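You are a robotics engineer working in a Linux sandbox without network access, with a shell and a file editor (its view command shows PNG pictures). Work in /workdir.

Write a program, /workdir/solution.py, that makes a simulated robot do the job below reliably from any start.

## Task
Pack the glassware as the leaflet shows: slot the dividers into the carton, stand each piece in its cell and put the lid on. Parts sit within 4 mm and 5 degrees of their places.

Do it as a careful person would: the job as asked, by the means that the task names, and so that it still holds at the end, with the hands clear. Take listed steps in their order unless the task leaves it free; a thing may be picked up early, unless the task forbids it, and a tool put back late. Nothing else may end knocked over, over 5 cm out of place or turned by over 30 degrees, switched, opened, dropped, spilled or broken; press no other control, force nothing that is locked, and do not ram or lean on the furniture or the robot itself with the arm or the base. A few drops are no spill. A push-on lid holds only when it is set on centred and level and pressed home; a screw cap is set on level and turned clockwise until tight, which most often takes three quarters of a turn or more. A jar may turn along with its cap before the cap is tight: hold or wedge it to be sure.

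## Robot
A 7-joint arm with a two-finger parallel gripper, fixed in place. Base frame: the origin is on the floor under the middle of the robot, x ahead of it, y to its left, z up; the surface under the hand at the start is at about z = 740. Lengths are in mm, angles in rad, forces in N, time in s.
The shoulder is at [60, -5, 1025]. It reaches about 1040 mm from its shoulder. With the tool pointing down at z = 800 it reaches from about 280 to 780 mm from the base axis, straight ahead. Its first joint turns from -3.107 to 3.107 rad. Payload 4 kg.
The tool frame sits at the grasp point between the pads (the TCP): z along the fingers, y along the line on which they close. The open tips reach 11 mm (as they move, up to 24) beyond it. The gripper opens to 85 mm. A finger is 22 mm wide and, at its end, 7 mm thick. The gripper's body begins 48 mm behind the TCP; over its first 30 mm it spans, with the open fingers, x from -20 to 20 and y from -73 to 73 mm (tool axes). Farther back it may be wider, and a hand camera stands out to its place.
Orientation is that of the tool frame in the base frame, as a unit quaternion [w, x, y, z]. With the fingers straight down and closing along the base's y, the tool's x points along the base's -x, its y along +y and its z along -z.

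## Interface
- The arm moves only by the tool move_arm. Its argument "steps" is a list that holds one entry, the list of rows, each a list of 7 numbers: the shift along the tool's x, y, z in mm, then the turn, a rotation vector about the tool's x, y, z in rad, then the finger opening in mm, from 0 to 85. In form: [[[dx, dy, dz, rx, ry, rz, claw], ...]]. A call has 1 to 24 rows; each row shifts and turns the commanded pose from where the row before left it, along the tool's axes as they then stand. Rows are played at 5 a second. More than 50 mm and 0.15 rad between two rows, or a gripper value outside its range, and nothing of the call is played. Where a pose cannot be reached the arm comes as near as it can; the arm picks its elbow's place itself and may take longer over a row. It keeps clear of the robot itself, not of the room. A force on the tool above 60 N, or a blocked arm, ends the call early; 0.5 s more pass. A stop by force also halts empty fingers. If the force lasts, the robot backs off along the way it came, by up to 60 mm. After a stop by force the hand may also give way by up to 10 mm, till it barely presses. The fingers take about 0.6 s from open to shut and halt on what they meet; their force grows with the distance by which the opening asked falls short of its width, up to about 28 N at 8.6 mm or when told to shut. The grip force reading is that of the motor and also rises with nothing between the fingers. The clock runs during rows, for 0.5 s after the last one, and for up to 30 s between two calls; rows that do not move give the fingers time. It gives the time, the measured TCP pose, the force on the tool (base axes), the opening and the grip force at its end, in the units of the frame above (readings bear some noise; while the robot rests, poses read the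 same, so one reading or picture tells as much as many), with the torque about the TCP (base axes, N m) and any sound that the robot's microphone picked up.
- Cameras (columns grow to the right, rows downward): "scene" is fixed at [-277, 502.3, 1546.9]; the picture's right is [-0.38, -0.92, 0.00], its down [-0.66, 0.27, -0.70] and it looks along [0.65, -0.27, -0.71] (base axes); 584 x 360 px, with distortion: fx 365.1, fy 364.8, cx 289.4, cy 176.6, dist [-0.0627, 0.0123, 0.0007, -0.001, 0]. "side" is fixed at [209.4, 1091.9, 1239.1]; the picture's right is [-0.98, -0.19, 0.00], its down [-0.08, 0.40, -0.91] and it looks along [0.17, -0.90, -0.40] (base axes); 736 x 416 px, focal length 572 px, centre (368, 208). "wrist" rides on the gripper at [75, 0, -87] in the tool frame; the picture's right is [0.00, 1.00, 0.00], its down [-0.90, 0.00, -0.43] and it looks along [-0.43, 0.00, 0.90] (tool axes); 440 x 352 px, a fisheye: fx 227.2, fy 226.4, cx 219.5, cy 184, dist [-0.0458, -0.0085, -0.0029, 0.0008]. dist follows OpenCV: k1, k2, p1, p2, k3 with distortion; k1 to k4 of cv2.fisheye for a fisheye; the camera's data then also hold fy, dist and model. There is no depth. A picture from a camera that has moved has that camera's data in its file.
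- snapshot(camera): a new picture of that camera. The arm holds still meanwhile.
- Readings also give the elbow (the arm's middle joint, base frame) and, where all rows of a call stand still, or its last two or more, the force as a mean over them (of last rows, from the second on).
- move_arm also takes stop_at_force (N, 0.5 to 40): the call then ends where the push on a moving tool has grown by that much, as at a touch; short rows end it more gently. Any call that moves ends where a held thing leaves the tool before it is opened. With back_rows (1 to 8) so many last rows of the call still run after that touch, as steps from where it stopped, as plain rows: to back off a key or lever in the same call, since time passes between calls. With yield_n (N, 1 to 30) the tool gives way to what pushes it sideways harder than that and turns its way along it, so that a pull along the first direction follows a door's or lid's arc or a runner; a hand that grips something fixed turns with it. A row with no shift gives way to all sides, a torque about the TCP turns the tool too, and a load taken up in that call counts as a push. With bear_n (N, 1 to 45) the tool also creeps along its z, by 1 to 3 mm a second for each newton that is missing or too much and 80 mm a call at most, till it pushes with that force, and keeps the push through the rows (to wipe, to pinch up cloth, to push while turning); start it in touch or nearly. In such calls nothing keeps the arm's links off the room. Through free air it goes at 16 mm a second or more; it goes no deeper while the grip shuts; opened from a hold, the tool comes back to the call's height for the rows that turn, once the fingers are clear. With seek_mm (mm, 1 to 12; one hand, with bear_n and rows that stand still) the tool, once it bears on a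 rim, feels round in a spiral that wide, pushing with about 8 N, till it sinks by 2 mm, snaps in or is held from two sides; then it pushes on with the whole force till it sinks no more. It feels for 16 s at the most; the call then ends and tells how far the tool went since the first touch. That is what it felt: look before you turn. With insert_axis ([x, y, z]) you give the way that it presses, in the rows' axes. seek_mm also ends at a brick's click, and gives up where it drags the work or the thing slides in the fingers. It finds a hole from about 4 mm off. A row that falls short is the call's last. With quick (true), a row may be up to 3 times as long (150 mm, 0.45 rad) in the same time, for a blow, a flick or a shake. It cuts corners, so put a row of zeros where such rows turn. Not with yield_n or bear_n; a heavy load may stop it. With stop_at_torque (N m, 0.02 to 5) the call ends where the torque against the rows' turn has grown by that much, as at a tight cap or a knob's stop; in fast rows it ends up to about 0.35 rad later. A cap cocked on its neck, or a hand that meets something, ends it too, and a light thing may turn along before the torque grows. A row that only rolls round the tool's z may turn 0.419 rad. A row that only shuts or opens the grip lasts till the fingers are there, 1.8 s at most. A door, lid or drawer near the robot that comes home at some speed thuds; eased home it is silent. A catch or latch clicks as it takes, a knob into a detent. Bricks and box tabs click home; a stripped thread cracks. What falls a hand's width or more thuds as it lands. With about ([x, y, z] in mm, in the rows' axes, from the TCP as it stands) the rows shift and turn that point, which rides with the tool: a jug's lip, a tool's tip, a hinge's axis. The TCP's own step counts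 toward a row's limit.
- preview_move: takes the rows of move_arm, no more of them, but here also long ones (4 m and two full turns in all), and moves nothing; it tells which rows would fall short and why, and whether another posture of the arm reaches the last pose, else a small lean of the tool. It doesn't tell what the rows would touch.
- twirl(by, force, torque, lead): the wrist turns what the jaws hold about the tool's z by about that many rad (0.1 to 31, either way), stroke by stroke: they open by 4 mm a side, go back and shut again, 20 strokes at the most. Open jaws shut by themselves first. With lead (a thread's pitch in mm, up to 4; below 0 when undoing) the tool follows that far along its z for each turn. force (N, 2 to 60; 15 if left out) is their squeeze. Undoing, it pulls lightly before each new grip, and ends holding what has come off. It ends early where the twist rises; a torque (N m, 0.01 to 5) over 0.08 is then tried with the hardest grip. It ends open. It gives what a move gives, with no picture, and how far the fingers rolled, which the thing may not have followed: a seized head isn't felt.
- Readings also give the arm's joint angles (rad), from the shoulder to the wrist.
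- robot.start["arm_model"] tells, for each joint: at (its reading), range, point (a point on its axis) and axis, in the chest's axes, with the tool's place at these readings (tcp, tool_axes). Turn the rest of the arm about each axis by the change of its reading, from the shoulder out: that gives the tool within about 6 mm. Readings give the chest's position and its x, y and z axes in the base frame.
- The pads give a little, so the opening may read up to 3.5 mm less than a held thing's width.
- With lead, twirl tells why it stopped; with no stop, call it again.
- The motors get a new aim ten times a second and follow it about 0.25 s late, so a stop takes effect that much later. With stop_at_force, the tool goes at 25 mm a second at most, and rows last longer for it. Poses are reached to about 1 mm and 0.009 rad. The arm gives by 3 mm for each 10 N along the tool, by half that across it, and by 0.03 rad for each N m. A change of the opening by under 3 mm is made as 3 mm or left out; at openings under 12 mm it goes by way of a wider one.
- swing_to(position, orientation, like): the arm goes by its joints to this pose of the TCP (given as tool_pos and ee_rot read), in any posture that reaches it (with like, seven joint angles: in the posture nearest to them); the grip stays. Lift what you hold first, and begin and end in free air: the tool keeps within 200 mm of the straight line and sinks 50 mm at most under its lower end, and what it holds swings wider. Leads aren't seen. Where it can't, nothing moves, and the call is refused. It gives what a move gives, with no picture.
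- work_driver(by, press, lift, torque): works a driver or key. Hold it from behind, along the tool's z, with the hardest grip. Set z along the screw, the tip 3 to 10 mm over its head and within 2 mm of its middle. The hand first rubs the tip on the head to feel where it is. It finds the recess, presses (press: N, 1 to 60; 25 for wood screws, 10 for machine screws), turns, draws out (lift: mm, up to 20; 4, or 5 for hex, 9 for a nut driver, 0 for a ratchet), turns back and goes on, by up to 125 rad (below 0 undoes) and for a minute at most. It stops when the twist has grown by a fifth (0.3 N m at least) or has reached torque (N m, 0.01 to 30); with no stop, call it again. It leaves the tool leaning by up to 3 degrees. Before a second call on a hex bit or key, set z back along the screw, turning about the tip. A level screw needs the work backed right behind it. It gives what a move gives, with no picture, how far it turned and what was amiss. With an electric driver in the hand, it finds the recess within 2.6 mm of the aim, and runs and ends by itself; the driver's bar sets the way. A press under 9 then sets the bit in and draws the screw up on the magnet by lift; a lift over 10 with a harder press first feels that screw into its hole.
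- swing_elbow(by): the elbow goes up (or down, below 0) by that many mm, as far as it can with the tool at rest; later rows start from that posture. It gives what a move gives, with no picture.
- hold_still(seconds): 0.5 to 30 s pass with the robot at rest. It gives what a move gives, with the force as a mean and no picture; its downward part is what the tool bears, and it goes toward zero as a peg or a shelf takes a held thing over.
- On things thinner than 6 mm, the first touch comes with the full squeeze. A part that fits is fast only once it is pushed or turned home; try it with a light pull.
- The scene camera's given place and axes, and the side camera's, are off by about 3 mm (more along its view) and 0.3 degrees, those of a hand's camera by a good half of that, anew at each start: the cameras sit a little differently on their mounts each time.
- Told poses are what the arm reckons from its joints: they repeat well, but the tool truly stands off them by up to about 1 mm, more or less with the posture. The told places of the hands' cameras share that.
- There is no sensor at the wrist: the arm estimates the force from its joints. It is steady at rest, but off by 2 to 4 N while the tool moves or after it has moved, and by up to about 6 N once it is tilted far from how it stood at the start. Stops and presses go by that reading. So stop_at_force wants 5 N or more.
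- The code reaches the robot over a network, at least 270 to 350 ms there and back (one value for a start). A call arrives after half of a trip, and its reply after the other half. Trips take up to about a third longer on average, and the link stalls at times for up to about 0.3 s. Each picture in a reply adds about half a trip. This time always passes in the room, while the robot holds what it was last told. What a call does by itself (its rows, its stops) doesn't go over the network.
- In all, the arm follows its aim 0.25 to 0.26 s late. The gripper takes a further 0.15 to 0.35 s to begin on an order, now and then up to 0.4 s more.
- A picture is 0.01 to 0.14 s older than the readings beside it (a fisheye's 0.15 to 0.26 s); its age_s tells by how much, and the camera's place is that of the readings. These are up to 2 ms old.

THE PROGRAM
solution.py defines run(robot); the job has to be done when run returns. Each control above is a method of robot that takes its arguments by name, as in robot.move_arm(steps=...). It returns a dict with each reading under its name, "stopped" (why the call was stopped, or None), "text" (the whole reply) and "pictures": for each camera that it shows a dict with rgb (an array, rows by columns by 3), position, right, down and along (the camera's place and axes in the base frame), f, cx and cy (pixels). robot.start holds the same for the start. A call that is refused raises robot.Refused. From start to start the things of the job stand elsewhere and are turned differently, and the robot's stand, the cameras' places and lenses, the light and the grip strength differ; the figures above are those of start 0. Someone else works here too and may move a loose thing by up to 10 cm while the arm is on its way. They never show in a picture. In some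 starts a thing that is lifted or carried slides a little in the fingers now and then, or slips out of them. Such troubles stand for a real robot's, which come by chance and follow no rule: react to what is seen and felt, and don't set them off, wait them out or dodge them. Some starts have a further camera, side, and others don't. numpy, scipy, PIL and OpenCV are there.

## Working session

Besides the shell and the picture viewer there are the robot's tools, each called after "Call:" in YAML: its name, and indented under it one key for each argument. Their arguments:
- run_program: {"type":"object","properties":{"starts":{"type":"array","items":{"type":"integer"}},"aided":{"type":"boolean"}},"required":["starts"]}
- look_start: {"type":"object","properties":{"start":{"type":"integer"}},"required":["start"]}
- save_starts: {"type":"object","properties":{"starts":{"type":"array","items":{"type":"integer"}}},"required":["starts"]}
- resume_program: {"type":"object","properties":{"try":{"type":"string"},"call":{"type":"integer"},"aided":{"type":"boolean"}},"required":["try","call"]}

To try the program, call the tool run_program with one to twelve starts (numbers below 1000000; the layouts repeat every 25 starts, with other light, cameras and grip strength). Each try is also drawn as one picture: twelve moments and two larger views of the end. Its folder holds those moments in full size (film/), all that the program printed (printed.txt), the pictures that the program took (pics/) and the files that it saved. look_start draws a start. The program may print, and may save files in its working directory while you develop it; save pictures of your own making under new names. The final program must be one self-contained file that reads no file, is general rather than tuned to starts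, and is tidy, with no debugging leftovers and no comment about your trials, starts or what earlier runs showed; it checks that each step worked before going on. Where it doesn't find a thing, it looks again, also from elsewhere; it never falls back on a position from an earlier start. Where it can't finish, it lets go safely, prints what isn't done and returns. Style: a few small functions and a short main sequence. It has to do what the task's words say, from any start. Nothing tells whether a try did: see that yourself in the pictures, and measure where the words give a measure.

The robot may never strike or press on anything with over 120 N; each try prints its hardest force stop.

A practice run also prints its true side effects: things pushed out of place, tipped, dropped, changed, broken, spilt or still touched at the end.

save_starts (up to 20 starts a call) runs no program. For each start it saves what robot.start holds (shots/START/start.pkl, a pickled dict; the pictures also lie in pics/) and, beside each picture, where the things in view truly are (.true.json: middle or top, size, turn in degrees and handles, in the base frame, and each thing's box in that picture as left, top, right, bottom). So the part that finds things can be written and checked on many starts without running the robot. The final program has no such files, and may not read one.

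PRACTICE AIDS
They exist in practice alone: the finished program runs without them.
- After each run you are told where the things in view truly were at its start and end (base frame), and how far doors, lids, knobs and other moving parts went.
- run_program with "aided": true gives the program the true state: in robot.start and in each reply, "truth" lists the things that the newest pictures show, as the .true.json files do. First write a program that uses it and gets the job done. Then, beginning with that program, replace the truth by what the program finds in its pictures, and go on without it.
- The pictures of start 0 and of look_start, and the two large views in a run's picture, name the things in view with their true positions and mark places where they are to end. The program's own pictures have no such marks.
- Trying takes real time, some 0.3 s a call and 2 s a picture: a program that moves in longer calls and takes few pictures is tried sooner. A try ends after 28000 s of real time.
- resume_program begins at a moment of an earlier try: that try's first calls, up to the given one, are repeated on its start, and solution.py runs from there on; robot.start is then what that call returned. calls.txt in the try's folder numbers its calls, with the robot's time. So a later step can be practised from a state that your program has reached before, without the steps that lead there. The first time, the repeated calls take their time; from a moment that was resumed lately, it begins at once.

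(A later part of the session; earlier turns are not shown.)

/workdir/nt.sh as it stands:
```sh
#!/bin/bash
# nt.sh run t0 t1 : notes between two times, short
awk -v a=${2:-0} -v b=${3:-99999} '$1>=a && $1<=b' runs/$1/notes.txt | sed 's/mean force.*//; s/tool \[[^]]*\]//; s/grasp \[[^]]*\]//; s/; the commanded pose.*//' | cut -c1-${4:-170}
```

Call:
run_program:
  starts: [1006,1017,1001,1021,1010,1014,1012,1009,1000,1024]

```text
start 1006: the program ran to its end; ended at 940 s after 459 calls; force stops 0; side effects: none; picture: runs/017_start1006/film.png
truly, at the start (base frame, mm): long divider strip middle [495.0, 113.0, 782.0], turned -45.0 degrees; long divider strip middle [523.0, 141.0, 782.0], turned -45.0 degrees; short divider strip middle [689.0, -95.0, 782.0], turned -45.0 degrees; short divider strip middle [714.0, -71.0, 782.0], turned -45.0 degrees; short divider strip middle [739.0, -46.0, 782.0], turned -45.0 degrees; small beaker middle [348.0, 240.0, 792.0], turned -103.0 degrees; small beaker middle [424.0, 318.0, 792.0], turned -45.0 degrees; small beaker middle [481.0, 375.0, 792.0], turned -45.0 degrees; small beaker middle [548.0, 397.0, 792.0], turned -133.0 degrees; cordial glass middle [226.0, 351.0, 792.0], turned -34.0 degrees; cordial glass middle [368.0, 375.0, 792.0], turned -45.0 degrees; cordial glass middle [446.0, 457.0, 792.0], turned -145.0 degrees; cordial glass middle [579.0, 566.0, 762.0], turned -47.0 degrees; spice jar middle [194.0, 534.0, 762.0], turned 48.0 degrees; spice jar middle [311.0, 431.0, 792.0], turned -45.0 degrees; spice jar middle [345.0, 489.0, 792.0], turned -170.0 degrees
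truly, at the end (base frame, mm): long divider strip middle [610.0, 228.0, 786.0], turned -45.0 degrees; long divider strip middle [650.0, 269.0, 786.0], turned -45.0 degrees; short divider strip middle [630.0, 249.0, 786.0], turned 45.0 degrees; short divider strip middle [589.0, 289.0, 786.0], turned 45.0 degrees; short divider strip middle [670.0, 208.0, 786.0], turned 45.0 degrees; small beaker middle [529.0, 269.0, 796.0], turned -148.0 degrees; small beaker middle [609.0, 350.0, 796.0], turned -90.0 degrees; small beaker middle [650.0, 148.0, 796.0], turned -90.0 degrees; small beaker middle [730.0, 229.0, 796.0], turned -118.0 degrees; cordial glass middle [650.0, 310.0, 796.0], turned -94.0 degrees; cordial glass middle [609.0, 188.0, 796.0], turned -135.0 degrees; cordial glass middle [689.0, 269.0, 796.0], turned 155.0 degrees; cordial glass middle [569.0, 229.0, 796.0], turned -45.0 degrees; spice jar middle [568.0, 310.0, 796.0], turned 84.0 degrees; spice jar middle [649.0, 229.0, 796.0], turned -135.0 degrees; spice jar middle [609.0, 270.0, 796.0], turned 130.0 degrees
853 the lid the lid is not home
866 the lid the lid is not where it was seen
884 the lid the lid is not where it was seen
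902 the lid the lid is not where it was seen
920 the lid the lid is not where it was seen
938 the lid the lid is not where it was seen
Stopped because the lid is not where it was seen. Not done: the lid

start 1017: the program ran to its end; ended at 897 s after 418 calls; force stops 0; side effects: none; picture: runs/017_start1017/film.png
truly, at the start (base frame, mm): long divider strip middle [495.0, 42.0, 782.0], turned -45.0 degrees; long divider strip middle [523.0, 71.0, 782.0], turned -45.0 degrees; short divider strip middle [689.0, -166.0, 782.0], turned -45.0 degrees; short divider strip middle [714.0, -141.0, 782.0], turned -45.0 degrees; short divider strip middle [739.0, -117.0, 782.0], turned -45.0 degrees; small beaker middle [368.0, 191.0, 792.0], turned -45.0 degrees; small beaker middle [414.0, 255.0, 792.0], turned 58.0 degrees; small beaker middle [481.0, 304.0, 792.0], turned -45.0 degrees; small beaker middle [553.0, 389.0, 792.0], turned -41.0 degrees; cordial glass middle [262.0, 415.0, 792.0], turned 38.0 degrees; cordial glass middle [474.0, 621.0, 762.0], turned -39.0 degrees; cordial glass middle [424.0, 361.0, 792.0], turned -45.0 degrees; cordial glass middle [497.0, 453.0, 792.0], turned -4.0 degrees; spice jar middle [286.0, 212.0, 792.0], turned 123.0 degrees; spice jar middle [311.0, 361.0, 792.0], turned -45.0 degrees; spice jar middle [368.0, 417.0, 792.0], turned -45.0 degrees
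truly, at the end (base frame, mm): long divider strip middle [610.0, 157.0, 786.0], turned -45.0 degrees; long divider strip middle [651.0, 197.0, 786.0], turned -45.0 degrees; short divider strip middle [631.0, 176.0, 786.0], turned 45.0 degrees; short divider strip middle [590.0, 218.0, 786.0], turned 45.0 degrees; short divider strip middle [671.0, 136.0, 786.0], turned 45.0 degrees; small beaker middle [530.0, 197.0, 796.0], turned -75.0 degrees; small beaker middle [611.0, 278.0, 796.0], turned 28.0 degrees; small beaker middle [731.0, 157.0, 796.0], turned -75.0 degrees; small beaker middle [651.0, 76.0, 796.0], turned -86.0 degrees; cordial glass middle [651.0, 236.0, 796.0], turned -22.0 degrees; cordial glass middle [570.0, 156.0, 796.0], turned 26.0 degrees; cordial glass middle [610.0, 116.0, 796.0], turned -110.0 degrees; cordial glass middle [691.0, 196.0, 796.0], turned -79.0 degrees; spice jar middle [690.0, 116.0, 796.0], turned 92.0 degrees; spice jar middle [569.0, 237.0, 796.0], turned -135.0 degrees; spice jar middle [649.0, 156.0, 796.0], turned -135.0 degrees
457 glass 1 the glass is not in the fingers
The glassware is packed and the lid is on.

start 1001: the program ran to its end; ended at 799 s after 377 calls; force stops 0; side effects: none; picture: runs/017_start1001/film.png
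truly, at the start (base frame, mm): long divider strip middle [370.0, 330.0, 782.0], turned 0.0 degrees; long divider strip middle [370.0, 370.0, 782.0], turned 0.0 degrees; short divider strip middle [655.0, 320.0, 782.0], turned 0.0 degrees; short divider strip middle [655.0, 355.0, 782.0], turned 0.0 degrees; short divider strip middle [655.0, 390.0, 782.0], turned 0.0 degrees; small beaker middle [168.0, 310.0, 792.0], turned 118.0 degrees; small beaker middle [175.0, 425.0, 792.0], turned 0.0 degrees; small beaker middle [175.0, 505.0, 792.0], turned 0.0 degrees; small beaker middle [175.0, 585.0, 792.0], turned 0.0 degrees; cordial glass middle [-67.0, 594.0, 792.0], turned -159.0 degrees; cordial glass middle [95.0, 425.0, 792.0], turned 0.0 degrees; cordial glass middle [95.0, 505.0, 792.0], turned 0.0 degrees; cordial glass middle [100.0, 611.0, 792.0], turned 27.0 degrees; spice jar middle [-32.0, 309.0, 792.0], turned -130.0 degrees; spice jar middle [15.0, 425.0, 792.0], turned 0.0 degrees; spice jar middle [15.0, 505.0, 792.0], turned 0.0 degrees
truly, at the end (base frame, mm): long divider strip middle [371.0, 491.0, 786.0], turned 0.0 degrees; long divider strip middle [371.0, 548.0, 786.0], turned 0.0 degrees; short divider strip middle [371.0, 520.0, 786.0], turned 90.0 degrees; short divider strip middle [314.0, 520.0, 786.0], turned 90.0 degrees; short divider strip middle [428.0, 520.0, 786.0], turned 90.0 degrees; small beaker middle [168.0, 310.0, 792.0], turned 118.0 degrees; small beaker middle [175.0, 425.0, 792.0], turned 0.0 degrees; small beaker middle [175.0, 505.0, 792.0], turned 0.0 degrees; small beaker middle [175.0, 585.0, 792.0], turned 0.0 degrees; cordial glass middle [-67.0, 594.0, 792.0], turned -159.0 degrees; cordial glass middle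 [95.0, 425.0, 792.0], turned 0.0 degrees; cordial glass middle [95.0, 505.0, 792.0], turned 0.0 degrees; cordial glass middle [100.0, 611.0, 792.0], turned 27.0 degrees; spice jar middle [-32.0, 309.0, 792.0], turned -130.0 degrees; spice jar middle [342.0, 519.0, 796.0], turned -90.0 degrees; spice jar middle [399.0, 518.0, 796.0], turned -90.0 degrees
441 jar 4 no further jar is to be seen
514 jar 4 no further jar is to be seen
585 jar 4 no further jar is to be seen
657 jar 4 no further jar is to be seen
728 jar 4 no further jar is to be seen
797 jar 4 no further jar is to be seen
Stopped because no further jar is to be seen. Not done: jar 4, glass 1, glass 2, glass 3, glass 4, beaker 1, beaker 2, beaker 3, beaker 4, checking the cells, the lid

start 1021: the program ran to its end; ended at 760 s after 357 calls; force stops 0; side effects: none; picture: runs/017_start1021/film.png
truly, at the start (base frame, mm): long divider strip middle [330.0, -370.0, 782.0], turned -90.0 degrees; long divider strip middle [370.0, -370.0, 782.0], turned -90.0 degrees; short divider strip middle [320.0, -655.0, 782.0], turned -90.0 degrees; short divider strip middle [355.0, -655.0, 782.0], turned -90.0 degrees; short divider strip middle [390.0, -655.0, 782.0], turned -90.0 degrees; small beaker middle [345.0, -175.0, 792.0], turned -90.0 degrees; small beaker middle [425.0, -175.0, 792.0], turned -90.0 degrees; small beaker middle [505.0, -175.0, 792.0], turned -90.0 degrees; small beaker middle [585.0, -175.0, 792.0], turned -90.0 degrees; cordial glass middle [317.0, -90.0, 792.0], turned -88.0 degrees; cordial glass middle [425.0, -95.0, 792.0], turned -90.0 degrees; cordial glass middle [492.0, -106.0, 792.0], turned 177.0 degrees; cordial glass middle [588.0, -83.0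, 792.0], turned 90.0 degrees; spice jar middle [297.0, 68.0, 792.0], turned -171.0 degrees; spice jar middle [427.0, -26.0, 792.0], turned 125.0 degrees; spice jar middle [505.0, -15.0, 792.0], turned -90.0 degrees
truly, at the end (base frame, mm): long divider strip middle [493.0, -369.0, 786.0], turned -90.0 degrees; long divider strip middle [550.0, -369.0, 786.0], turned -90.0 degrees; short divider strip middle [521.0, -369.0, 786.0], turned 0.0 degrees; short divider strip middle [522.0, -313.0, 786.0], turned 0.0 degrees; short divider strip middle [522.0, -427.0, 786.0], turned 0.0 degrees; small beaker middle [465.0, -285.0, 796.0], turned -105.0 degrees; small beaker middle [579.0, -285.0, 796.0], turned -105.0 degrees; small beaker middle [579.0, -455.0, 796.0], turned -120.0 degrees; small beaker middle [465.0, -456.0, 796.0], turned -120.0 degrees; cordial glass middle [465.0, -342.0, 796.0], turned -118.0 degrees; cordial glass middle [465.0, -398.0, 796.0], turned -90.0 degrees; cordial glass middle [579.0, -399.0, 796.0], turned 177.0 degrees; cordial glass middle [579.0, -341.0, 796.0], turned 60.0 degrees; spice jar middle [522.0, -283.0, 796.0], turned 129.0 degrees; spice jar middle [521.0, -398.0, 796.0], turned 35.0 degrees; spice jar middle [521.0, -454.0, 796.0], turned -135.0 degrees
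The glassware is packed and the lid is on.

start 1010: the program ran to its end; ended at 752 s after 375 calls; force stops 0; side effects: none; picture: runs/017_start1010/film.png
truly, at the start (base frame, mm): long divider strip middle [495.0, 113.0, 782.0], turned -45.0 degrees; long divider strip middle [523.0, 141.0, 782.0], turned -45.0 degrees; short divider strip middle [689.0, -95.0, 782.0], turned -45.0 degrees; short divider strip middle [714.0, -71.0, 782.0], turned -45.0 degrees; short divider strip middle [739.0, -46.0, 782.0], turned -45.0 degrees; small beaker middle [349.0, 263.0, 792.0], turned -32.0 degrees; small beaker middle [424.0, 318.0, 792.0], turned -45.0 degrees; small beaker middle [481.0, 375.0, 792.0], turned -45.0 degrees; small beaker middle [568.0, 428.0, 792.0], turned 77.0 degrees; cordial glass middle [287.0, 502.0, 792.0], turned -67.0 degrees; cordial glass middle [368.0, 375.0, 792.0], turned -45.0 degrees; cordial glass middle [424.0, 431.0, 792.0], turned -45.0 degrees; cordial glass middle [486.0, 501.0, 792.0], turned 126.0 degrees; spice jar middle [241.0, 411.0, 792.0], turned 112.0 degrees; spice jar middle [311.0, 431.0, 792.0], turned -45.0 degrees; spice jar middle [368.0, 488.0, 792.0], turned -45.0 degrees
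truly, at the end (base frame, mm): long divider strip middle [609.0, 227.0, 786.0], turned -45.0 degrees; long divider strip middle [649.0, 267.0, 786.0], turned -45.0 degrees; short divider strip middle [629.0, 247.0, 786.0], turned 45.0 degrees; short divider strip middle [589.0, 287.0, 786.0], turned 46.0 degrees; short divider strip middle [669.0, 207.0, 786.0], turned 45.0 degrees; small beaker middle [529.0, 266.0, 796.0], turned -76.0 degrees; small beaker middle [609.0, 348.0, 796.0], turned -90.0 degrees; small beaker middle [650.0, 146.0, 796.0], turned -89.0 degrees; small beaker middle [730.0, 227.0, 796.0], turned 32.0 degrees; cordial glass middle [569.0, 227.0, 796.0], turned -126.0 degrees; cordial glass middle [610.0, 186.0, 796.0], turned -135.0 degrees; cordial glass middle [689.0, 268.0, 796.0], turned -135.0 degrees; cordial glass middle [649.0, 307.0, 796.0], turned 81.0 degrees; spice jar middle [568.0, 307.0, 796.0], turned 53.0 degrees; spice jar middle [648.0, 227.0, 796.0], turned -15.0 degrees; spice jar middle [690.0, 186.0, 796.0], turned -60.0 degrees
193 divider 5 the way to the divider is blocked
218 divider 5 the arm was stopped on its way
The glassware is packed and the lid is on.

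start 1014: the program ran to its end; ended at 800 s after 398 calls; force stops 0; side effects: none; picture: runs/017_start1014/film.png
truly, at the start (base frame, mm): long divider strip middle [495.0, 113.0, 782.0], turned -45.0 degrees; long divider strip middle [523.0, 141.0, 782.0], turned -45.0 degrees; short divider strip middle [689.0, -95.0, 782.0], turned -45.0 degrees; short divider strip middle [714.0, -71.0, 782.0], turned -45.0 degrees; short divider strip middle [739.0, -46.0, 782.0], turned -45.0 degrees; small beaker middle [354.0, 226.0, 792.0], turned -33.0 degrees; small beaker middle [424.0, 318.0, 792.0], turned -45.0 degrees; small beaker middle [481.0, 375.0, 792.0], turned -45.0 degrees; small beaker middle [537.0, 431.0, 792.0], turned -45.0 degrees; cordial glass middle [306.0, 339.0, 792.0], turned 46.0 degrees; cordial glass middle [368.0, 375.0, 792.0], turned -45.0 degrees; cordial glass middle [404.0, 439.0, 792.0], turned 43.0 degrees; cordial glass middle [496.0, 503.0, 792.0], turned 79.0 degrees; spice jar middle [210.0, 398.0, 792.0], turned 93.0 degrees; spice jar middle [311.0, 431.0, 792.0], turned -45.0 degrees; spice jar middle [368.0, 488.0, 792.0], turned -45.0 degrees
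truly, at the end (base frame, mm): long divider strip middle [610.0, 228.0, 786.0], turned -45.0 degrees; long divider strip middle [650.0, 269.0, 786.0], turned -45.0 degrees; short divider strip middle [630.0, 249.0, 786.0], turned 45.0 degrees; short divider strip middle [590.0, 290.0, 786.0], turned 45.0 degrees; short divider strip middle [670.0, 208.0, 786.0], turned 45.0 degrees; small beaker middle [530.0, 269.0, 796.0], turned -78.0 degrees; small beaker middle [609.0, 350.0, 796.0], turned -90.0 degrees; small beaker middle [731.0, 229.0, 796.0], turned -90.0 degrees; small beaker middle [651.0, 149.0, 796.0], turned -90.0 degrees; cordial glass middle [569.0, 229.0, 796.0], turned -14.0 degrees; cordial glass middle [610.0, 189.0, 796.0], turned -60.0 degrees; cordial glass middle [650.0, 309.0, 796.0], turned -2.0 degrees; cordial glass middle [690.0, 269.0, 796.0], turned 4.0 degrees; spice jar middle [568.0, 309.0, 796.0], turned 18.0 degrees; spice jar middle [649.0, 229.0, 796.0], turned -135.0 degrees; spice jar middle [609.0, 270.0, 796.0], turned -115.0 degrees
303 jar 1 the arm was stopped on its way
338 jar 1 the arm was stopped on its way
355 jar 1 the jar is not where it was seen
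The glassware is packed and the lid is on.

start 1012: the program ran to its end; ended at 1116 s after 531 calls; force stops 0; side effects: none; picture: runs/017_start1012/film.png
truly, at the start (base frame, mm): long divider strip middle [320.0, 330.0, 782.0], turned 0.0 degrees; long divider strip middle [320.0, 370.0, 782.0], turned 0.0 degrees; short divider strip middle [605.0, 320.0, 782.0], turned 0.0 degrees; short divider strip middle [605.0, 355.0, 782.0], turned 0.0 degrees; short divider strip middle [605.0, 390.0, 782.0], turned 0.0 degrees; small beaker middle [125.0, 345.0, 792.0], turned 0.0 degrees; small beaker middle [125.0, 425.0, 792.0], turned 0.0 degrees; small beaker middle [125.0, 505.0, 792.0], turned 0.0 degrees; small beaker middle [125.0, 575.0, 792.0], turned -143.0 degrees; cordial glass middle [-200.0, 588.0, 762.0], turned -96.0 degrees; cordial glass middle [45.0, 425.0, 792.0], turned 0.0 degrees; cordial glass middle [-58.0, 578.0, 792.0], turned -32.0 degrees; cordial glass middle [52.0, 570.0, 792.0], turned -162.0 degrees; spice jar middle [-116.0, 437.0, 792.0], turned -148.0 degrees; spice jar middle [-35.0, 425.0, 792.0], turned 0.0 degrees; spice jar middle [16.0, 499.0, 792.0], turned -75.0 degrees
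truly, at the end (base frame, mm): long divider strip middle [321.0, 493.0, 786.0], turned 0.0 degrees; long divider strip middle [321.0, 550.0, 786.0], turned 0.0 degrees; short divider strip middle [321.0, 521.0, 786.0], turned 90.0 degrees; short divider strip middle [263.0, 521.0, 786.0], turned 90.0 degrees; short divider strip middle [378.0, 522.0, 786.0], turned 90.0 degrees; small beaker middle [236.0, 466.0, 796.0], turned -30.0 degrees; small beaker middle [236.0, 580.0, 796.0], turned -30.0 degrees; small beaker middle [406.0, 579.0, 796.0], turned -45.0 degrees; small beaker middle [406.0, 464.0, 796.0], turned 172.0 degrees; cordial glass middle [292.0, 465.0, 796.0], turned -108.0 degrees; cordial glass middle [349.0, 465.0, 796.0], turned -89.0 degrees; cordial glass middle [292.0, 579.0, 796.0], turned -91.0 degrees; cordial glass middle [349.0, 580.0, 796.0], turned -161.0 degrees; spice jar middle [292.0, 522.0, 796.0], turned 152.0 degrees; spice jar middle [348.0, 521.0, 796.0], turned -90.0 degrees; spice jar middle [406.0, 521.0, 796.0], turned 179.0 degrees
276 jar 1 the jar is not where it was seen
904 the lid the lid is not home
957 the lid the lid is not home
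1008 the lid the lid is not home
1064 the lid the lid is not home
The glassware is packed and the lid is on.

start 1009: the program ran to its end; ended at 715 s after 352 calls; force stops 0; side effects: none; picture: runs/017_start1009/film.png
truly, at the start (base frame, mm): long divider strip middle [389.0, 148.0, 782.0], turned -45.0 degrees; long divider strip middle [417.0, 177.0, 782.0], turned -45.0 degrees; short divider strip middle [583.0, -60.0, 782.0], turned -45.0 degrees; short divider strip middle [608.0, -35.0, 782.0], turned -45.0 degrees; short divider strip middle [633.0, -11.0, 782.0], turned -45.0 degrees; small beaker middle [262.0, 297.0, 792.0], turned -45.0 degrees; small beaker middle [318.0, 354.0, 792.0], turned -45.0 degrees; small beaker middle [378.0, 387.0, 792.0], turned 113.0 degrees; small beaker middle [431.0, 467.0, 792.0], turned -45.0 degrees; cordial glass middle [205.0, 354.0, 792.0], turned -45.0 degrees; cordial glass middle [262.0, 410.0, 792.0], turned -45.0 degrees; cordial glass middle [318.0, 467.0, 792.0], turned -45.0 degrees; cordial glass middle [385.0, 520.0, 792.0], turned 149.0 degrees; spice jar middle [138.0, 383.0, 792.0], turned -173.0 degrees; spice jar middle [205.0, 467.0, 792.0], turned -45.0 degrees; spice jar middle [273.0, 530.0, 792.0], turned -107.0 degrees
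truly, at the end (base frame, mm): long divider strip middle [503.0, 263.0, 786.0], turned -45.0 degrees; long divider strip middle [544.0, 303.0, 786.0], turned -45.0 degrees; short divider strip middle [524.0, 284.0, 786.0], turned 45.0 degrees; short divider strip middle [484.0, 324.0, 786.0], turned 45.0 degrees; short divider strip middle [564.0, 243.0, 786.0], turned 45.0 degrees; small beaker middle [424.0, 306.0, 796.0], turned -106.0 degrees; small beaker middle [505.0, 385.0, 796.0], turned -105.0 degrees; small beaker middle [625.0, 263.0, 796.0], turned 67.0 degrees; small beaker middle [544.0, 183.0, 796.0], turned -90.0 degrees; cordial glass middle [462.0, 265.0, 796.0], turned -135.0 degrees; cordial glass middle [544.0, 344.0, 796.0], turned -135.0 degrees; cordial glass middle [502.0, 224.0, 796.0], turned -105.0 degrees; cordial glass middle [584.0, 303.0, 796.0], turned 59.0 degrees; spice jar middle [463.0, 345.0, 796.0], turned 65.0 degrees; spice jar middle [503.0, 303.0, 796.0], turned -135.0 degrees; spice jar middle [582.0, 223.0, 796.0], turned 178.0 degrees
The glassware is packed and the lid is on.

start 1000: the program ran to its end; ended at 712 s after 347 calls; force stops 0; side effects: none; picture: runs/017_start1000/film.png
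truly, at the start (base frame, mm): long divider strip middle [389.0, 148.0, 782.0], turned -45.0 degrees; long divider strip middle [417.0, 177.0, 782.0], turned -45.0 degrees; short divider strip middle [583.0, -60.0, 782.0], turned -45.0 degrees; short divider strip middle [608.0, -35.0, 782.0], turned -45.0 degrees; short divider strip middle [633.0, -11.0, 782.0], turned -45.0 degrees; small beaker middle [262.0, 297.0, 792.0], turned -45.0 degrees; small beaker middle [318.0, 354.0, 792.0], turned -45.0 degrees; small beaker middle [375.0, 410.0, 792.0], turned -45.0 degrees; small beaker middle [431.0, 467.0, 792.0], turned -45.0 degrees; cordial glass middle [93.0, 454.0, 792.0], turned 172.0 degrees; cordial glass middle [262.0, 410.0, 792.0], turned -45.0 degrees; cordial glass middle [318.0, 467.0, 792.0], turned -45.0 degrees; cordial glass middle [375.0, 523.0, 792.0], turned -45.0 degrees; spice jar middle [148.0, 410.0, 792.0], turned -45.0 degrees; spice jar middle [205.0, 467.0, 792.0], turned -45.0 degrees; spice jar middle [255.0, 535.0, 792.0], turned -86.0 degrees
truly, at the end (base frame, mm): long divider strip middle [503.0, 265.0, 786.0], turned -45.0 degrees; long divider strip middle [543.0, 305.0, 786.0], turned -45.0 degrees; short divider strip middle [523.0, 285.0, 786.0], turned 45.0 degrees; short divider strip middle [482.0, 325.0, 786.0], turned 45.0 degrees; short divider strip middle [564.0, 245.0, 786.0], turned 45.0 degrees; small beaker middle [423.0, 304.0, 796.0], turned -105.0 degrees; small beaker middle [503.0, 385.0, 796.0], turned -105.0 degrees; small beaker middle [625.0, 264.0, 796.0], turned -90.0 degrees; small beaker middle [545.0, 184.0, 796.0], turned -90.0 degrees; cordial glass middle [463.0, 264.0, 796.0],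 turned 82.0 degrees; cordial glass middle [544.0, 345.0, 796.0], turned -135.0 degrees; cordial glass middle [584.0, 305.0, 796.0], turned -135.0 degrees; cordial glass middle [503.0, 224.0, 796.0], turned -135.0 degrees; spice jar middle [462.0, 346.0, 796.0], turned -150.0 degrees; spice jar middle [543.0, 264.0, 796.0], turned -135.0 degrees; spice jar middle [502.0, 305.0, 796.0], turned -161.0 degrees
The glassware is packed and the lid is on.

start 1024: the program ran to its end; ended at 723 s after 362 calls; force stops 0; side effects: none; picture: runs/017_start1024/film.png
truly, at the start (base frame, mm): long divider strip middle [330.0, -220.0, 782.0], turned -90.0 degrees; long divider strip middle [370.0, -220.0, 782.0], turned -90.0 degrees; short divider strip middle [320.0, -505.0, 782.0], turned -90.0 degrees; short divider strip middle [355.0, -505.0, 782.0], turned -90.0 degrees; short divider strip middle [390.0, -505.0, 782.0], turned -90.0 degrees; small beaker middle [345.0, -25.0, 792.0], turned -90.0 degrees; small beaker middle [425.0, -25.0, 792.0], turned -90.0 degrees; small beaker middle [495.0, -42.0, 792.0], turned 11.0 degrees; small beaker middle [585.0, -25.0, 792.0], turned -90.0 degrees; cordial glass middle [335.0, 47.0, 792.0], turned 38.0 degrees; cordial glass middle [429.0, 44.0, 792.0], turned -19.0 degrees; cordial glass middle [505.0, 55.0, 792.0], turned -90.0 degrees; cordial glass middle [626.0, 72.0, 792.0], turned -18.0 degrees; spice jar middle [361.0, 169.0, 792.0], turned -160.0 degrees; spice jar middle [425.0, 135.0, 792.0], turned -90.0 degrees; spice jar middle [545.0, 134.0, 792.0], turned -101.0 degrees
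truly, at the end (base frame, mm): long divider strip middle [493.0, -219.0, 786.0], turned -90.0 degrees; long divider strip middle [550.0, -219.0, 786.0], turned -90.0 degrees; short divider strip middle [521.0, -219.0, 786.0], turned 0.0 degrees; short divider strip middle [522.0, -162.0, 786.0], turned 0.0 degrees; short divider strip middle [522.0, -275.0, 786.0], turned 0.0 degrees; small beaker middle [464.0, -134.0, 796.0], turned -135.0 degrees; small beaker middle [578.0, -134.0, 796.0], turned -135.0 degrees; small beaker middle [578.0, -305.0, 796.0], turned -34.0 degrees; small beaker middle [464.0, -305.0, 796.0], turned -135.0 degrees; cordial glass middle [464.0, -190.0, 796.0], turned -105.0 degrees; cordial glass middle [464.0, -248.0, 796.0], turned -108.0 degrees; cordial glass middle [578.0, -247.0, 796.0], turned -135.0 degrees; cordial glass middle [578.0, -190.0, 796.0], turned -63.0 degrees; spice jar middle [520.0, -132.0, 796.0], turned 125.0 degrees; spice jar middle [520.0, -246.0, 796.0], turned -150.0 degrees; spice jar middle [522.0, -303.0, 796.0], turned -161.0 degrees
507 glass 4 the glass is not where it was seen
The glassware is packed and the lid is on.
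```

```bash
cd /workdir && ./nt.sh 017_start1006 780 900 170; echo; ./nt.sh 017_start1012 840 1200 130; echo; ./nt.sh 017_start1001 220 445 260 | grep -v "near\|down\|filled"
```

```text
781 v77   carton 0.68 [0.0 0.0 0.8 | 0 0 -1] F [0.0, 0.2, 0.3] w 85.2
781 v77   check 0.92 1.94 0.82 2.44 F [0.0, 0.2, 0.3] w 85.2
781 v77   check 0.81 0.86 0.60 0.64 F [0.0, 0.2, 0.3] w 85.2
781 v77   check 0.70 2.47 0.78 2.21 F [0.0, 0.2, 0.3] w 85.2
781 v77   check 0.75 0.12 0.92 1.27 F [0.0, 0.2, 0.3] w 85.2
781 v77   check 0.92 1.57 0.89 1.76 F [0.0, 0.2, 0.3] w 85.2
781 v77   check 0.97 0.42 0.69 1.48 F [0.0, 0.2, 0.3] w 85.2
781 v77   check 0.92 0.88 0.97 0.19 F [0.0, 0.2, 0.3] w 85.2
781 v77   check 0.86 1.12 0.86 1.23 F [0.0, 0.2, 0.3] w 85.2
781 v77   check 1.00 1.97 1.00 1.36 F [0.0, 0.2, 0.3] w 85.2
781 v77   check 1.00 0.92 1.00 0.80 F [0.0, 0.2, 0.3] w 85.2
781 v77   check 1.00 1.32 1.00 0.72 F [0.0, 0.2, 0.3] w 85.2
781 v77   check 1.00 0.62 1.00 1.28 F [0.0, 0.2, 0.3] w 85.2
781 v77 == the lid F [0.0, 0.2, 0.3] w 85.2
788 v78 lid 1.00 [362.2 79.0 816.3 | -5 79 1641] F [0.3, 0.0, 0.2] w 85.2
796 v79 near 1.00 [0.8 -0.7 -0.2 | 0 1 -0] 0.80 -0.30 F [-2.6, 0.5, 2.2] w 45.3
808 v79 SHORT [14.3 8.5 -16.8 | -1 -1 -3] stopped in row 9: the force on the tool changed by as much as was asked
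818 v80 lid 1.00 [274.3 24.0 820.0 | -7 17 1670] F [0.4, 0.6, 0.3] w 85.2 
824 v81 near 0.92 [-0.2 -0.3 0.4 | -2 -1 -2] 0.50 0 F [-1.6, 1.2, 1.9] w 45.3
835 v82 over 0.94 [1.3 -0.1 -1.6 | -9 -4 1] F [0.4, 0.1, -1.6] w 16.1
841 v82 down 1.03 F [1.8, 0.4, 2.9] w 16.1
853 v83 end 0.81 [-4.3 6.3 1.9 | -4 -52 -3] F [0.0, -0.9, -0.2] w 85.2 
853 v84 TROUBLE the lid is not home F [0.0, -0.9, -0.2] w 85.2 
856 v85 lid 0.29 [225.7 -170.1 807.4 | 36 -9 -3125] F [-1.4, 1.3, -0.1] w 85.2
858 v86 lid 0.87 [7.2 -2.1 839.7 | -28 44 -3134] F [0.1, -0.4, -1.0] w 85.2
866 v87 near 0.98 [-7.9 1.4 -0.5 | -11 -3 -1] 0.35 0 F [0.3, 0.9, 0.8] w 45.3
866 v88 TROUBLE the lid is not where it was seen F [0.3, 0.9, 0.8] w 45.3
874 v89 lid 0.32 [225.3 -169.8 806.8 | -37 -2 3141] F [-0.7, 1.0, 1.0] w 85.2 
876 v90 lid 0.90 [7.8 -1.6 840.9 | -38 37 -3131] F [-0.3, -0.7, -0.5] w 85.2
884 v91 near 0.54 [0.2 0.7 -1.3 | 0 -6 -14] 0.35 0 F [-1.0, 1.0, -0.9] w 45.3
884 v92 TROUBLE the lid is not where it was seen F [-1.0, 1.0, -0.9] w 45.3
892 v93 lid 0.29 [225.7 -168.7 806.7 | 39 -7 -3115] F [1.2, 0.5, -0.2] w 85.2 
895 v94 lid 0.84 [7.5 -0.6 840.1 | -22 17 -3135] F [0.6, 0.8, 0.1] w 85.2

841 v81   filled 1.00 [0.9 1.8 -0.6 | 2 -2 -0] F [0.9, -0.4, -1.4] w 58.0
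841 v81 == checking the cells F [0.9, -0.4, -1.4] w 58.0
858 v83   carton 0.72 [0.1 -0.1 0.2 | 0 0 -0] F [0.5, -1.6, -1.7] w 84.9
858 v83   check 1.00 1.06 0.82 2.12 F [0.5, -1.6, -1.7] w 84.9
858 v83   check 0.92 1.07 0.65 1.56 F [0.5, -1.6, -1.7] w 84.9
858 v83   check 0.55 2.26 1.00 2.53 F [0.5, -1.6, -1.7] w 84.9
858 v83   check 0.78 1.94 0.97 1.46 F [0.5, -1.6, -1.7] w 84.9
858 v83   check 0.89 0.55 0.94 1.35 F [0.5, -1.6, -1.7] w 84.9
858 v83   check 0.97 1.10 0.67 1.69 F [0.5, -1.6, -1.7] w 84.9
858 v83   check 1.00 1.06 0.94 0.52 F [0.5, -1.6, -1.7] w 84.9
858 v83   check 0.83 1.26 0.94 1.29 F [0.5, -1.6, -1.7] w 84.9
858 v83   check 1.00 0.29 1.00 0.65 F [0.5, -1.6, -1.7] w 84.9
858 v83   check 1.00 0.40 1.00 0.83 F [0.5, -1.6, -1.7] w 84.9
858 v83   check 1.00 1.39 1.00 1.71 F [0.5, -1.6, -1.7] w 84.9
858 v83   check 1.00 2.06 1.00 2.40 F [0.5, -1.6, -1.7] w 84.9
858 v83 == the lid F [0.5, -1.6, -1.7] w 84.9
866 v84 lid 0.93 [363.7 5.7 819.0 | -2 4 4] F [-0.3, -0.8, -1.1] w 84.9
872 v85 near 0.87 [0.7 -1.0 -1.2 | 5 -0 -8] 0.50 0 F [-0.2, -0.5, 0.7] w 45.0
885 v86 over 0.92 [0.1 0.6 -0.6 | -4 0 -3] F [1.8, -0.3, -0.6] w 16.1
891 v86 down 1.06 F [1.7, 1.5, 0.7] w 16.1
893 v86 SHORT [4.6 -0.5 -10.4 | 0 9 7] stopped in row 3: the force on the tool changed by as much as was asked
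904 v87 end 0.81 [-3.9 5.3 2.0 | -1 -47 -1] F [2.6, -1.8, -2.7] w 84.9 
904 v88 TROUBLE the lid is not home F [2.6, -1.8, -2.7] w 84.9 
908 v89 lid 0.30 [393.1 208.1 812.7 | -0 -9 3140] F [-0.7, 2.2, -0.4] w 84.9
910 v90 lid 0.58 [345.9 204.4 821.4 | -62 30 -3126] F [1.7, -1.6, -0.5] w 84.9
913 v91 lid 0.14 [569.6 214.0 810.8 | 24 17 2274] F [0.7, 1.2, -0.3] w 84.9
917 v92 lid 0.49 [530.8 -113.9 818.4 | 5 -14 1575] F [1.2, -0.9, -2.0] w 84.9
920 v93 lid 0.98 [-0.9 -1.1 838.4 | 18 16 2] F [1.1, -0.4, -0.2] w 84.9
928 v94 near 1.00 [0.3 0.2 -0.1 | -6 -3 1] 0.35 0 F [0.0, 0.8, -0.7] w 45.0
937 v95 over 0.96 [0.7 0.4 -0.3 | -15 1 -1] F [0.7, -0.3, -2.5] w 16.1
944 v95 down 1.41 F [1.9, -2.0, -0.7] w 16.1
946 v95 SHORT [4.6 -0.1 -10.8 | -0 5 -1] stopped in row 3: the force on the tool changed by as much as was asked
957 v96 end 0.80 [-2.9 5.9 2.2 | 1 -51 1] F [0.5, -0.3, -2.6] w 85.2 
957 v97 TROUBLE the lid is not home F [0.5, -0.3, -2.6] w 85.2 
960 v98 lid 0.25 [223.1 -169.5 805.8 | 7 -28 8] F [1.8, 1.1, -0.7] w 85.2
962 v99 lid 0.52 [340.5 204.1 821.7 | -6 -22 3140] F [0.8, 0.6, -0.6] w 85.2
966 v100 lid 0.15 [527.5 107.5 829.5 | -4 -25 1577] F [0.0, 1.9, -0.8] w 85.2
969 v101 lid 0.47 [530.4 -119.2 818.8 | 5 -13 1576] F [1.5, 0.2, 0.4] w 85.2
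972 v102 lid 0.96 [-0.5 -1.0 839.5 | 19 15 -0] F [0.7, -3.0, -2.0] w 85.2
980 v103 near 1.00 [0.8 -0.6 -1.0 | -9 -1 7] 0.35 0 F [-0.5, -0.6, 0.0] w 45.3
989 v104 over 0.90 [0.1 1.9 -0.9 | -36 -19 -17] F [-1.6, -1.3, -1.0] w 16.1
995 v104 down 2.20 F [0.9, 1.0, 2.7] w 16.1
1008 v105 end 0.74 [-2.3 5.9 2.3 | -28 -20 2] F [0.7, -1.1, -1.1] w 85.2 
1008 v106 TROUBLE the lid is not home F [0.7, -1.1, -1.1] w 85.2 
1012 v107 lid 0.51 [143.9 -35.5 857.3 | 6 53 1535] F [2.3, 0.3, -0.5] w 85.2
1015 v108 lid 0.52 [339.5 206.0 819.1 | -23 -13 3136] F [0.7, 1.9, -2.9] w 85.2
1018 v109 lid 0.15 [527.4 107.4 829.5 | -5 -24 1574] F [-0.3, 2.1, -1.3] w 85.2
1022 v110 lid 0.46 [530.6 -127.7 819.9 | 2 -10 1574] F [0.3, 0.1, 0.5] w 85.2
1025 v111 lid 0.78 [-3.7 5.0 842.2 | -7 -51 6] F [0.7, -1.3, -1.0] w 85.2
1028 v112 lid 0.92 [3.5 -0.9 840.0 | 34 11 7] F [1.2, -0.5, -2.2] w 85.2
1035 v113 near 0.98 [-3.5 -0.8 -1.9 | -12 3 8] 0.35 0 F [0.4, -0.2, -1.1] w 45.3
1044 v114 over 0.94 [-0.5 -1.1 1.8 | -15 3 -1] F [-1.7, -0.1, -1.4] w 16.1
1051 v114 down 2.36 F [-0.6, -1.6, 2.9] w 16.1
1053 v114 SHORT [5.9 0.5 -12.1 | -3 3 1] stopped in row 3: the force on the tool changed by as much as was asked
1064 v115 end 0.86 [-0.7 5.3 1.5 | -12 -29 2] F [0.5, -1.3, -2.4] w 85.2 
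1064 v116 TROUBLE the lid is not home F [0.5, -1.3, -2.4] w 85.2 
1067 v117 lid 0.30 [222.9 -167.3 805.4 | 18 -30 14] F [0.1, 1.0, -2.2] w 85.2
1069 v118 lid 0.55 [343.4 205.4 821.3 | -32 30 -3134] F [0.9, 0.7, -0.1] w 85.2
1072 v119 lid 0.16 [528.3 107.7 828.8 | -0 -28 1573] F [-0.4, -0.1, -1.5] w 85.2
1076 v120 lid 0.41 [529.1 -154.0 822.9 | -6 -3 1574] F [1.3, -0.1, -1.6] w 85.2
1079 v121 lid 0.85 [-1.5 6.3 841.9 | -5 -41 2] F [0.2, 0.2, -1.5] w 85.2
1087 v122 near 0.69 [-2.4 -1.7 1.5 | 7 6 2] 0.35 0 F [0.3, -1.0, 0.3] w 45.3
1096 v123 over 0.89 [5.9 1.0 -4.9 | -8 37 -2] F [-0.9, -0.9, -2.8] w 16.1
1102 v123 down 0.92 F [1.5, -0.2, -0.2] w 16.1
1104 v123 SHORT [3.7 -0.2 -11.4 | -6 1 0] stopped in row 3: the force on the tool changed by as much as was asked
1115 v124 end 0.96 [-1.3 -1.3 -1.3 | 18 12 2] F [1.2, 0.3, -1.3] w 85.2 

225 v27 seated 0.96 [56.8 -0.0 814.0 | 0 0 1571] F [-1.9, 1.0, -0.2] w 16.8
225 v27 == finding the pieces F [-1.9, 1.0, -0.2] w 16.8
243 v29   carton 0.96 [-0.2 0.2 -0.3 | 0 0 -4] F [-0.7, 0.4, -0.4] w 84.8
251 v30 field b(-195,-94)1.00 b(-195,-14)1.00 g(-275,-14)1.00 b(-203,-209)1.00 g(-275,-93)0.83 j(-355,-93)0.97 j(-354,-14)1.00 j(-401,-209)0.97  F [0.1, 1.7, 0.2] w 84.8
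255 v31 field b(-195,-94)1.00 b(-195,-14)1.00 g(-275,-14)1.00 b(-203,-209)1.00 g(-275,-93)0.83 j(-357,-92)0.95 j(-356,-13)0.90 j(-345,56)1.00 j(-404,-208)0.88  F [-2.4, 2.5, 0.6] w 84.8
261 v32 field b(-195,-94)1.00 b(-195,-14)1.00 g(-275,-14)1.00 b(-203,-209)1.00 g(-275,-93)0.83 j(-357,-92)0.95 j(-356,-13)0.90 j(-404,-208)0.88 g(-437,75)1.00 j(-345,57)0.95 g(-272,91)0.78 [-138.0 138.0 741.5 | 0 0 160] F [-0.6, 2.8, -1.3] w 84.8
266 v33 field b(-195,-94)1.00 b(-195,-14)1.00 g(-275,-14)1.00 b(-203,-209)1.00 g(-275,-93)0.83 j(-357,-92)0.95 j(-356,-13)0.90 j(-404,-208)0.88 g(-437,75)1.00 j(-345,57)0.95 g(-270,92)1.00 b(-195,65)1.00 [-130.0 142.0 741.5 | 0 0 160] F [0.8, 1.4, 1.1] w 84.8
271 v34 field b(-195,-94)1.00 b(-203,-209)1.00 g(-275,-93)0.83 j(-357,-92)0.95 j(-404,-208)0.88 g(-437,75)1.00 g(-270,92)1.00 b(-194,65)1.00 b(-195,-14)1.00 j(-343,57)1.00 g(-275,-13)0.89 j(-354,-13)1.00  F [0.9, 1.5, -1.6] w 84.8
271 v34 == jar 1 F [0.9, 1.5, -1.6] w 84.8
275 v35 field b(-195,-94)1.00 b(-203,-209)1.00 g(-275,-93)0.83 j(-357,-92)0.95 j(-404,-208)0.88 g(-437,75)1.00 g(-270,92)1.00 b(-194,65)1.00 b(-195,-14)1.00 g(-275,-13)0.89 j(-344,57)0.97 j(-355,-13)1.00 [-134.0 142.0 741.5 | 0 0 160] F [-0.9, 0.5, -1.2] w 84.
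302 v37 == jar 2 F [0.5, 1.2, -0.3] w 57.6
308 v38 field b(-195,-94)1.00 b(-203,-209)1.00 g(-275,-93)0.83 j(-357,-92)0.95 j(-404,-208)0.88 g(-437,75)1.00 g(-270,92)1.00 b(-194,65)1.00 b(-195,-14)1.00 g(-275,-13)0.89 j(-355,-12)1.00  F [-0.6, 0.3, -0.8] w 85.2 
336 v40 == jar 3 F [-0.3, 2.7, -0.2] w 57.6
342 v41 field b(-195,-94)1.00 b(-203,-209)1.00 g(-275,-93)0.83 j(-404,-208)0.88 g(-437,75)1.00 g(-270,92)1.00 b(-194,65)1.00 b(-195,-14)1.00 g(-275,-13)0.89 j(-355,-92)1.00  F [1.0, 2.2, -1.4] w 85.2 
369 v43 == jar 4 F [-0.7, 1.0, 0.0] w 57.6
375 v44 field g(-275,-93)0.83 g(-437,75)1.00 g(-270,92)1.00 b(-194,65)1.00 b(-195,-14)1.00 b(-195,-94)1.00 g(-275,-14)1.00 b(-202,-209)1.00 j(-401,-209)0.97  F [-1.5, 1.1, 1.1] w 85.2 
379 v45 field g(-275,-93)0.83 g(-437,75)1.00 g(-270,92)1.00 b(-194,65)1.00 b(-195,-14)1.00 b(-195,-94)1.00 g(-275,-14)1.00 b(-202,-209)1.00 j(-402,-208)0.82  F [1.3, 2.2, -1.1] w 85.2
384 v46 field g(-275,-93)0.83 g(-270,92)1.00 b(-194,65)1.00 b(-195,-14)1.00 b(-195,-94)1.00 g(-275,-14)1.00 b(-202,-209)1.00 g(-436,75)1.00 [-138.0 138.0 741.5 | 0 0 160] F [-0.2, 0.5, -1.9] w 85.2
389 v47 field g(-275,-93)0.83 b(-194,65)1.00 b(-195,-14)1.00 b(-195,-94)1.00 g(-275,-14)1.00 b(-202,-209)1.00 g(-436,75)1.00 g(-270,91)1.00 [-130.0 142.0 741.5 | 0 0 160] F [-0.1, 0.3, 0.8] w 85.2
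393 v48 field g(-275,-93)0.83 b(-195,-94)1.00 b(-202,-209)1.00 g(-436,75)1.00 g(-270,91)1.00 b(-194,65)1.00 b(-195,-14)1.00 g(-275,-14)0.86  F [-0.5, 1.6, -1.5] w 85.2
398 v49 field g(-275,-93)0.83 b(-195,-94)1.00 b(-202,-209)1.00 g(-436,75)1.00 g(-270,91)1.00 b(-194,65)1.00 b(-195,-14)1.00 g(-275,-14)0.86  F [-0.8, 1.6, -0.1] w 85.2
402 v50 field g(-275,-93)0.83 b(-195,-94)1.00 b(-202,-209)1.00 g(-436,75)1.00 g(-270,91)1.00 b(-194,65)1.00 b(-195,-14)1.00 g(-275,-14)0.86 [-142.0 142.0 741.5 | 0 0 160] F [0.0, 0.4, 0.0] w 85.2
406 v51 field g(-275,-93)0.83 b(-195,-94)1.00 b(-202,-209)1.00 g(-436,75)1.00 g(-270,91)1.00 b(-194,65)1.00 b(-195,-14)1.00 g(-275,-13)0.92  F [0.7, 2.3, 0.4] w 85.2
410 v52 field g(-275,-93)0.83 b(-195,-94)1.00 b(-202,-209)1.00 g(-436,75)1.00 g(-270,91)1.00 b(-194,65)1.00 b(-195,-14)1.00 g(-275,-13)0.92 j(-403,-209)0.95  F [-1.0, 1.3, -1.6] w 85.2
415 v53 field g(-275,-93)0.83 b(-195,-94)1.00 b(-202,-209)1.00 g(-436,75)1.00 g(-270,91)1.00 b(-194,65)1.00 b(-195,-14)1.00 g(-275,-13)0.92 [-134.0 138.0 741.5 | 0 0 160] F [0.5, 3.9, 1.4] w 85.2
419 v54 field g(-275,-93)0.83 b(-195,-94)1.00 b(-202,-209)1.00 g(-436,75)1.00 g(-270,91)1.00 b(-194,65)1.00 b(-195,-14)1.00 g(-275,-13)0.92  F [1.2, 1.0, 1.1] w 85.2
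422 v55 field g(-275,-93)0.83 b(-195,-94)1.00 b(-202,-209)1.00 g(-436,75)1.00 g(-270,91)1.00 b(-194,65)1.00 b(-195,-14)1.00 g(-275,-13)0.92  F [0.3, 3.4, -1.5] w 85.2
427 v56 field g(-275,-93)0.83 b(-195,-94)1.00 b(-202,-209)1.00 g(-436,75)1.00 g(-270,91)1.00 b(-194,65)1.00 b(-195,-14)1.00 g(-275,-13)0.92 j(-402,-208)0.97  F [-0.3, 2.0, 0.0] w 85.2
431 v57 field g(-275,-93)0.83 b(-195,-94)1.00 g(-436,75)1.00 g(-270,91)1.00 b(-194,65)1.00 b(-195,-14)1.00 g(-275,-13)0.92 b(-203,-209)1.00  F [-0.4, 2.0, 0.6] w 85.2
437 v58 field g(-275,-93)0.83 b(-195,-94)1.00 g(-436,75)1.00 g(-270,91)1.00 b(-194,65)1.00 b(-195,-14)1.00 g(-275,-13)0.92 b(-203,-209)1.00 [-130.0 138.0 741.5 | 0 0 200] F [0.0, 0.1, -0.1] w 85.2
441 v59 field g(-275,-93)0.83 b(-195,-94)1.00 g(-436,75)1.00 g(-270,91)1.00 b(-194,65)1.00 b(-195,-14)1.00 g(-275,-13)0.92 b(-203,-209)1.00  F [-1.0, 1.8, -1.0] w 85.2
441 v60 TROUBLE no further jar is to be seen F [-1.0, 1.8, -1.0] w 85.2
```

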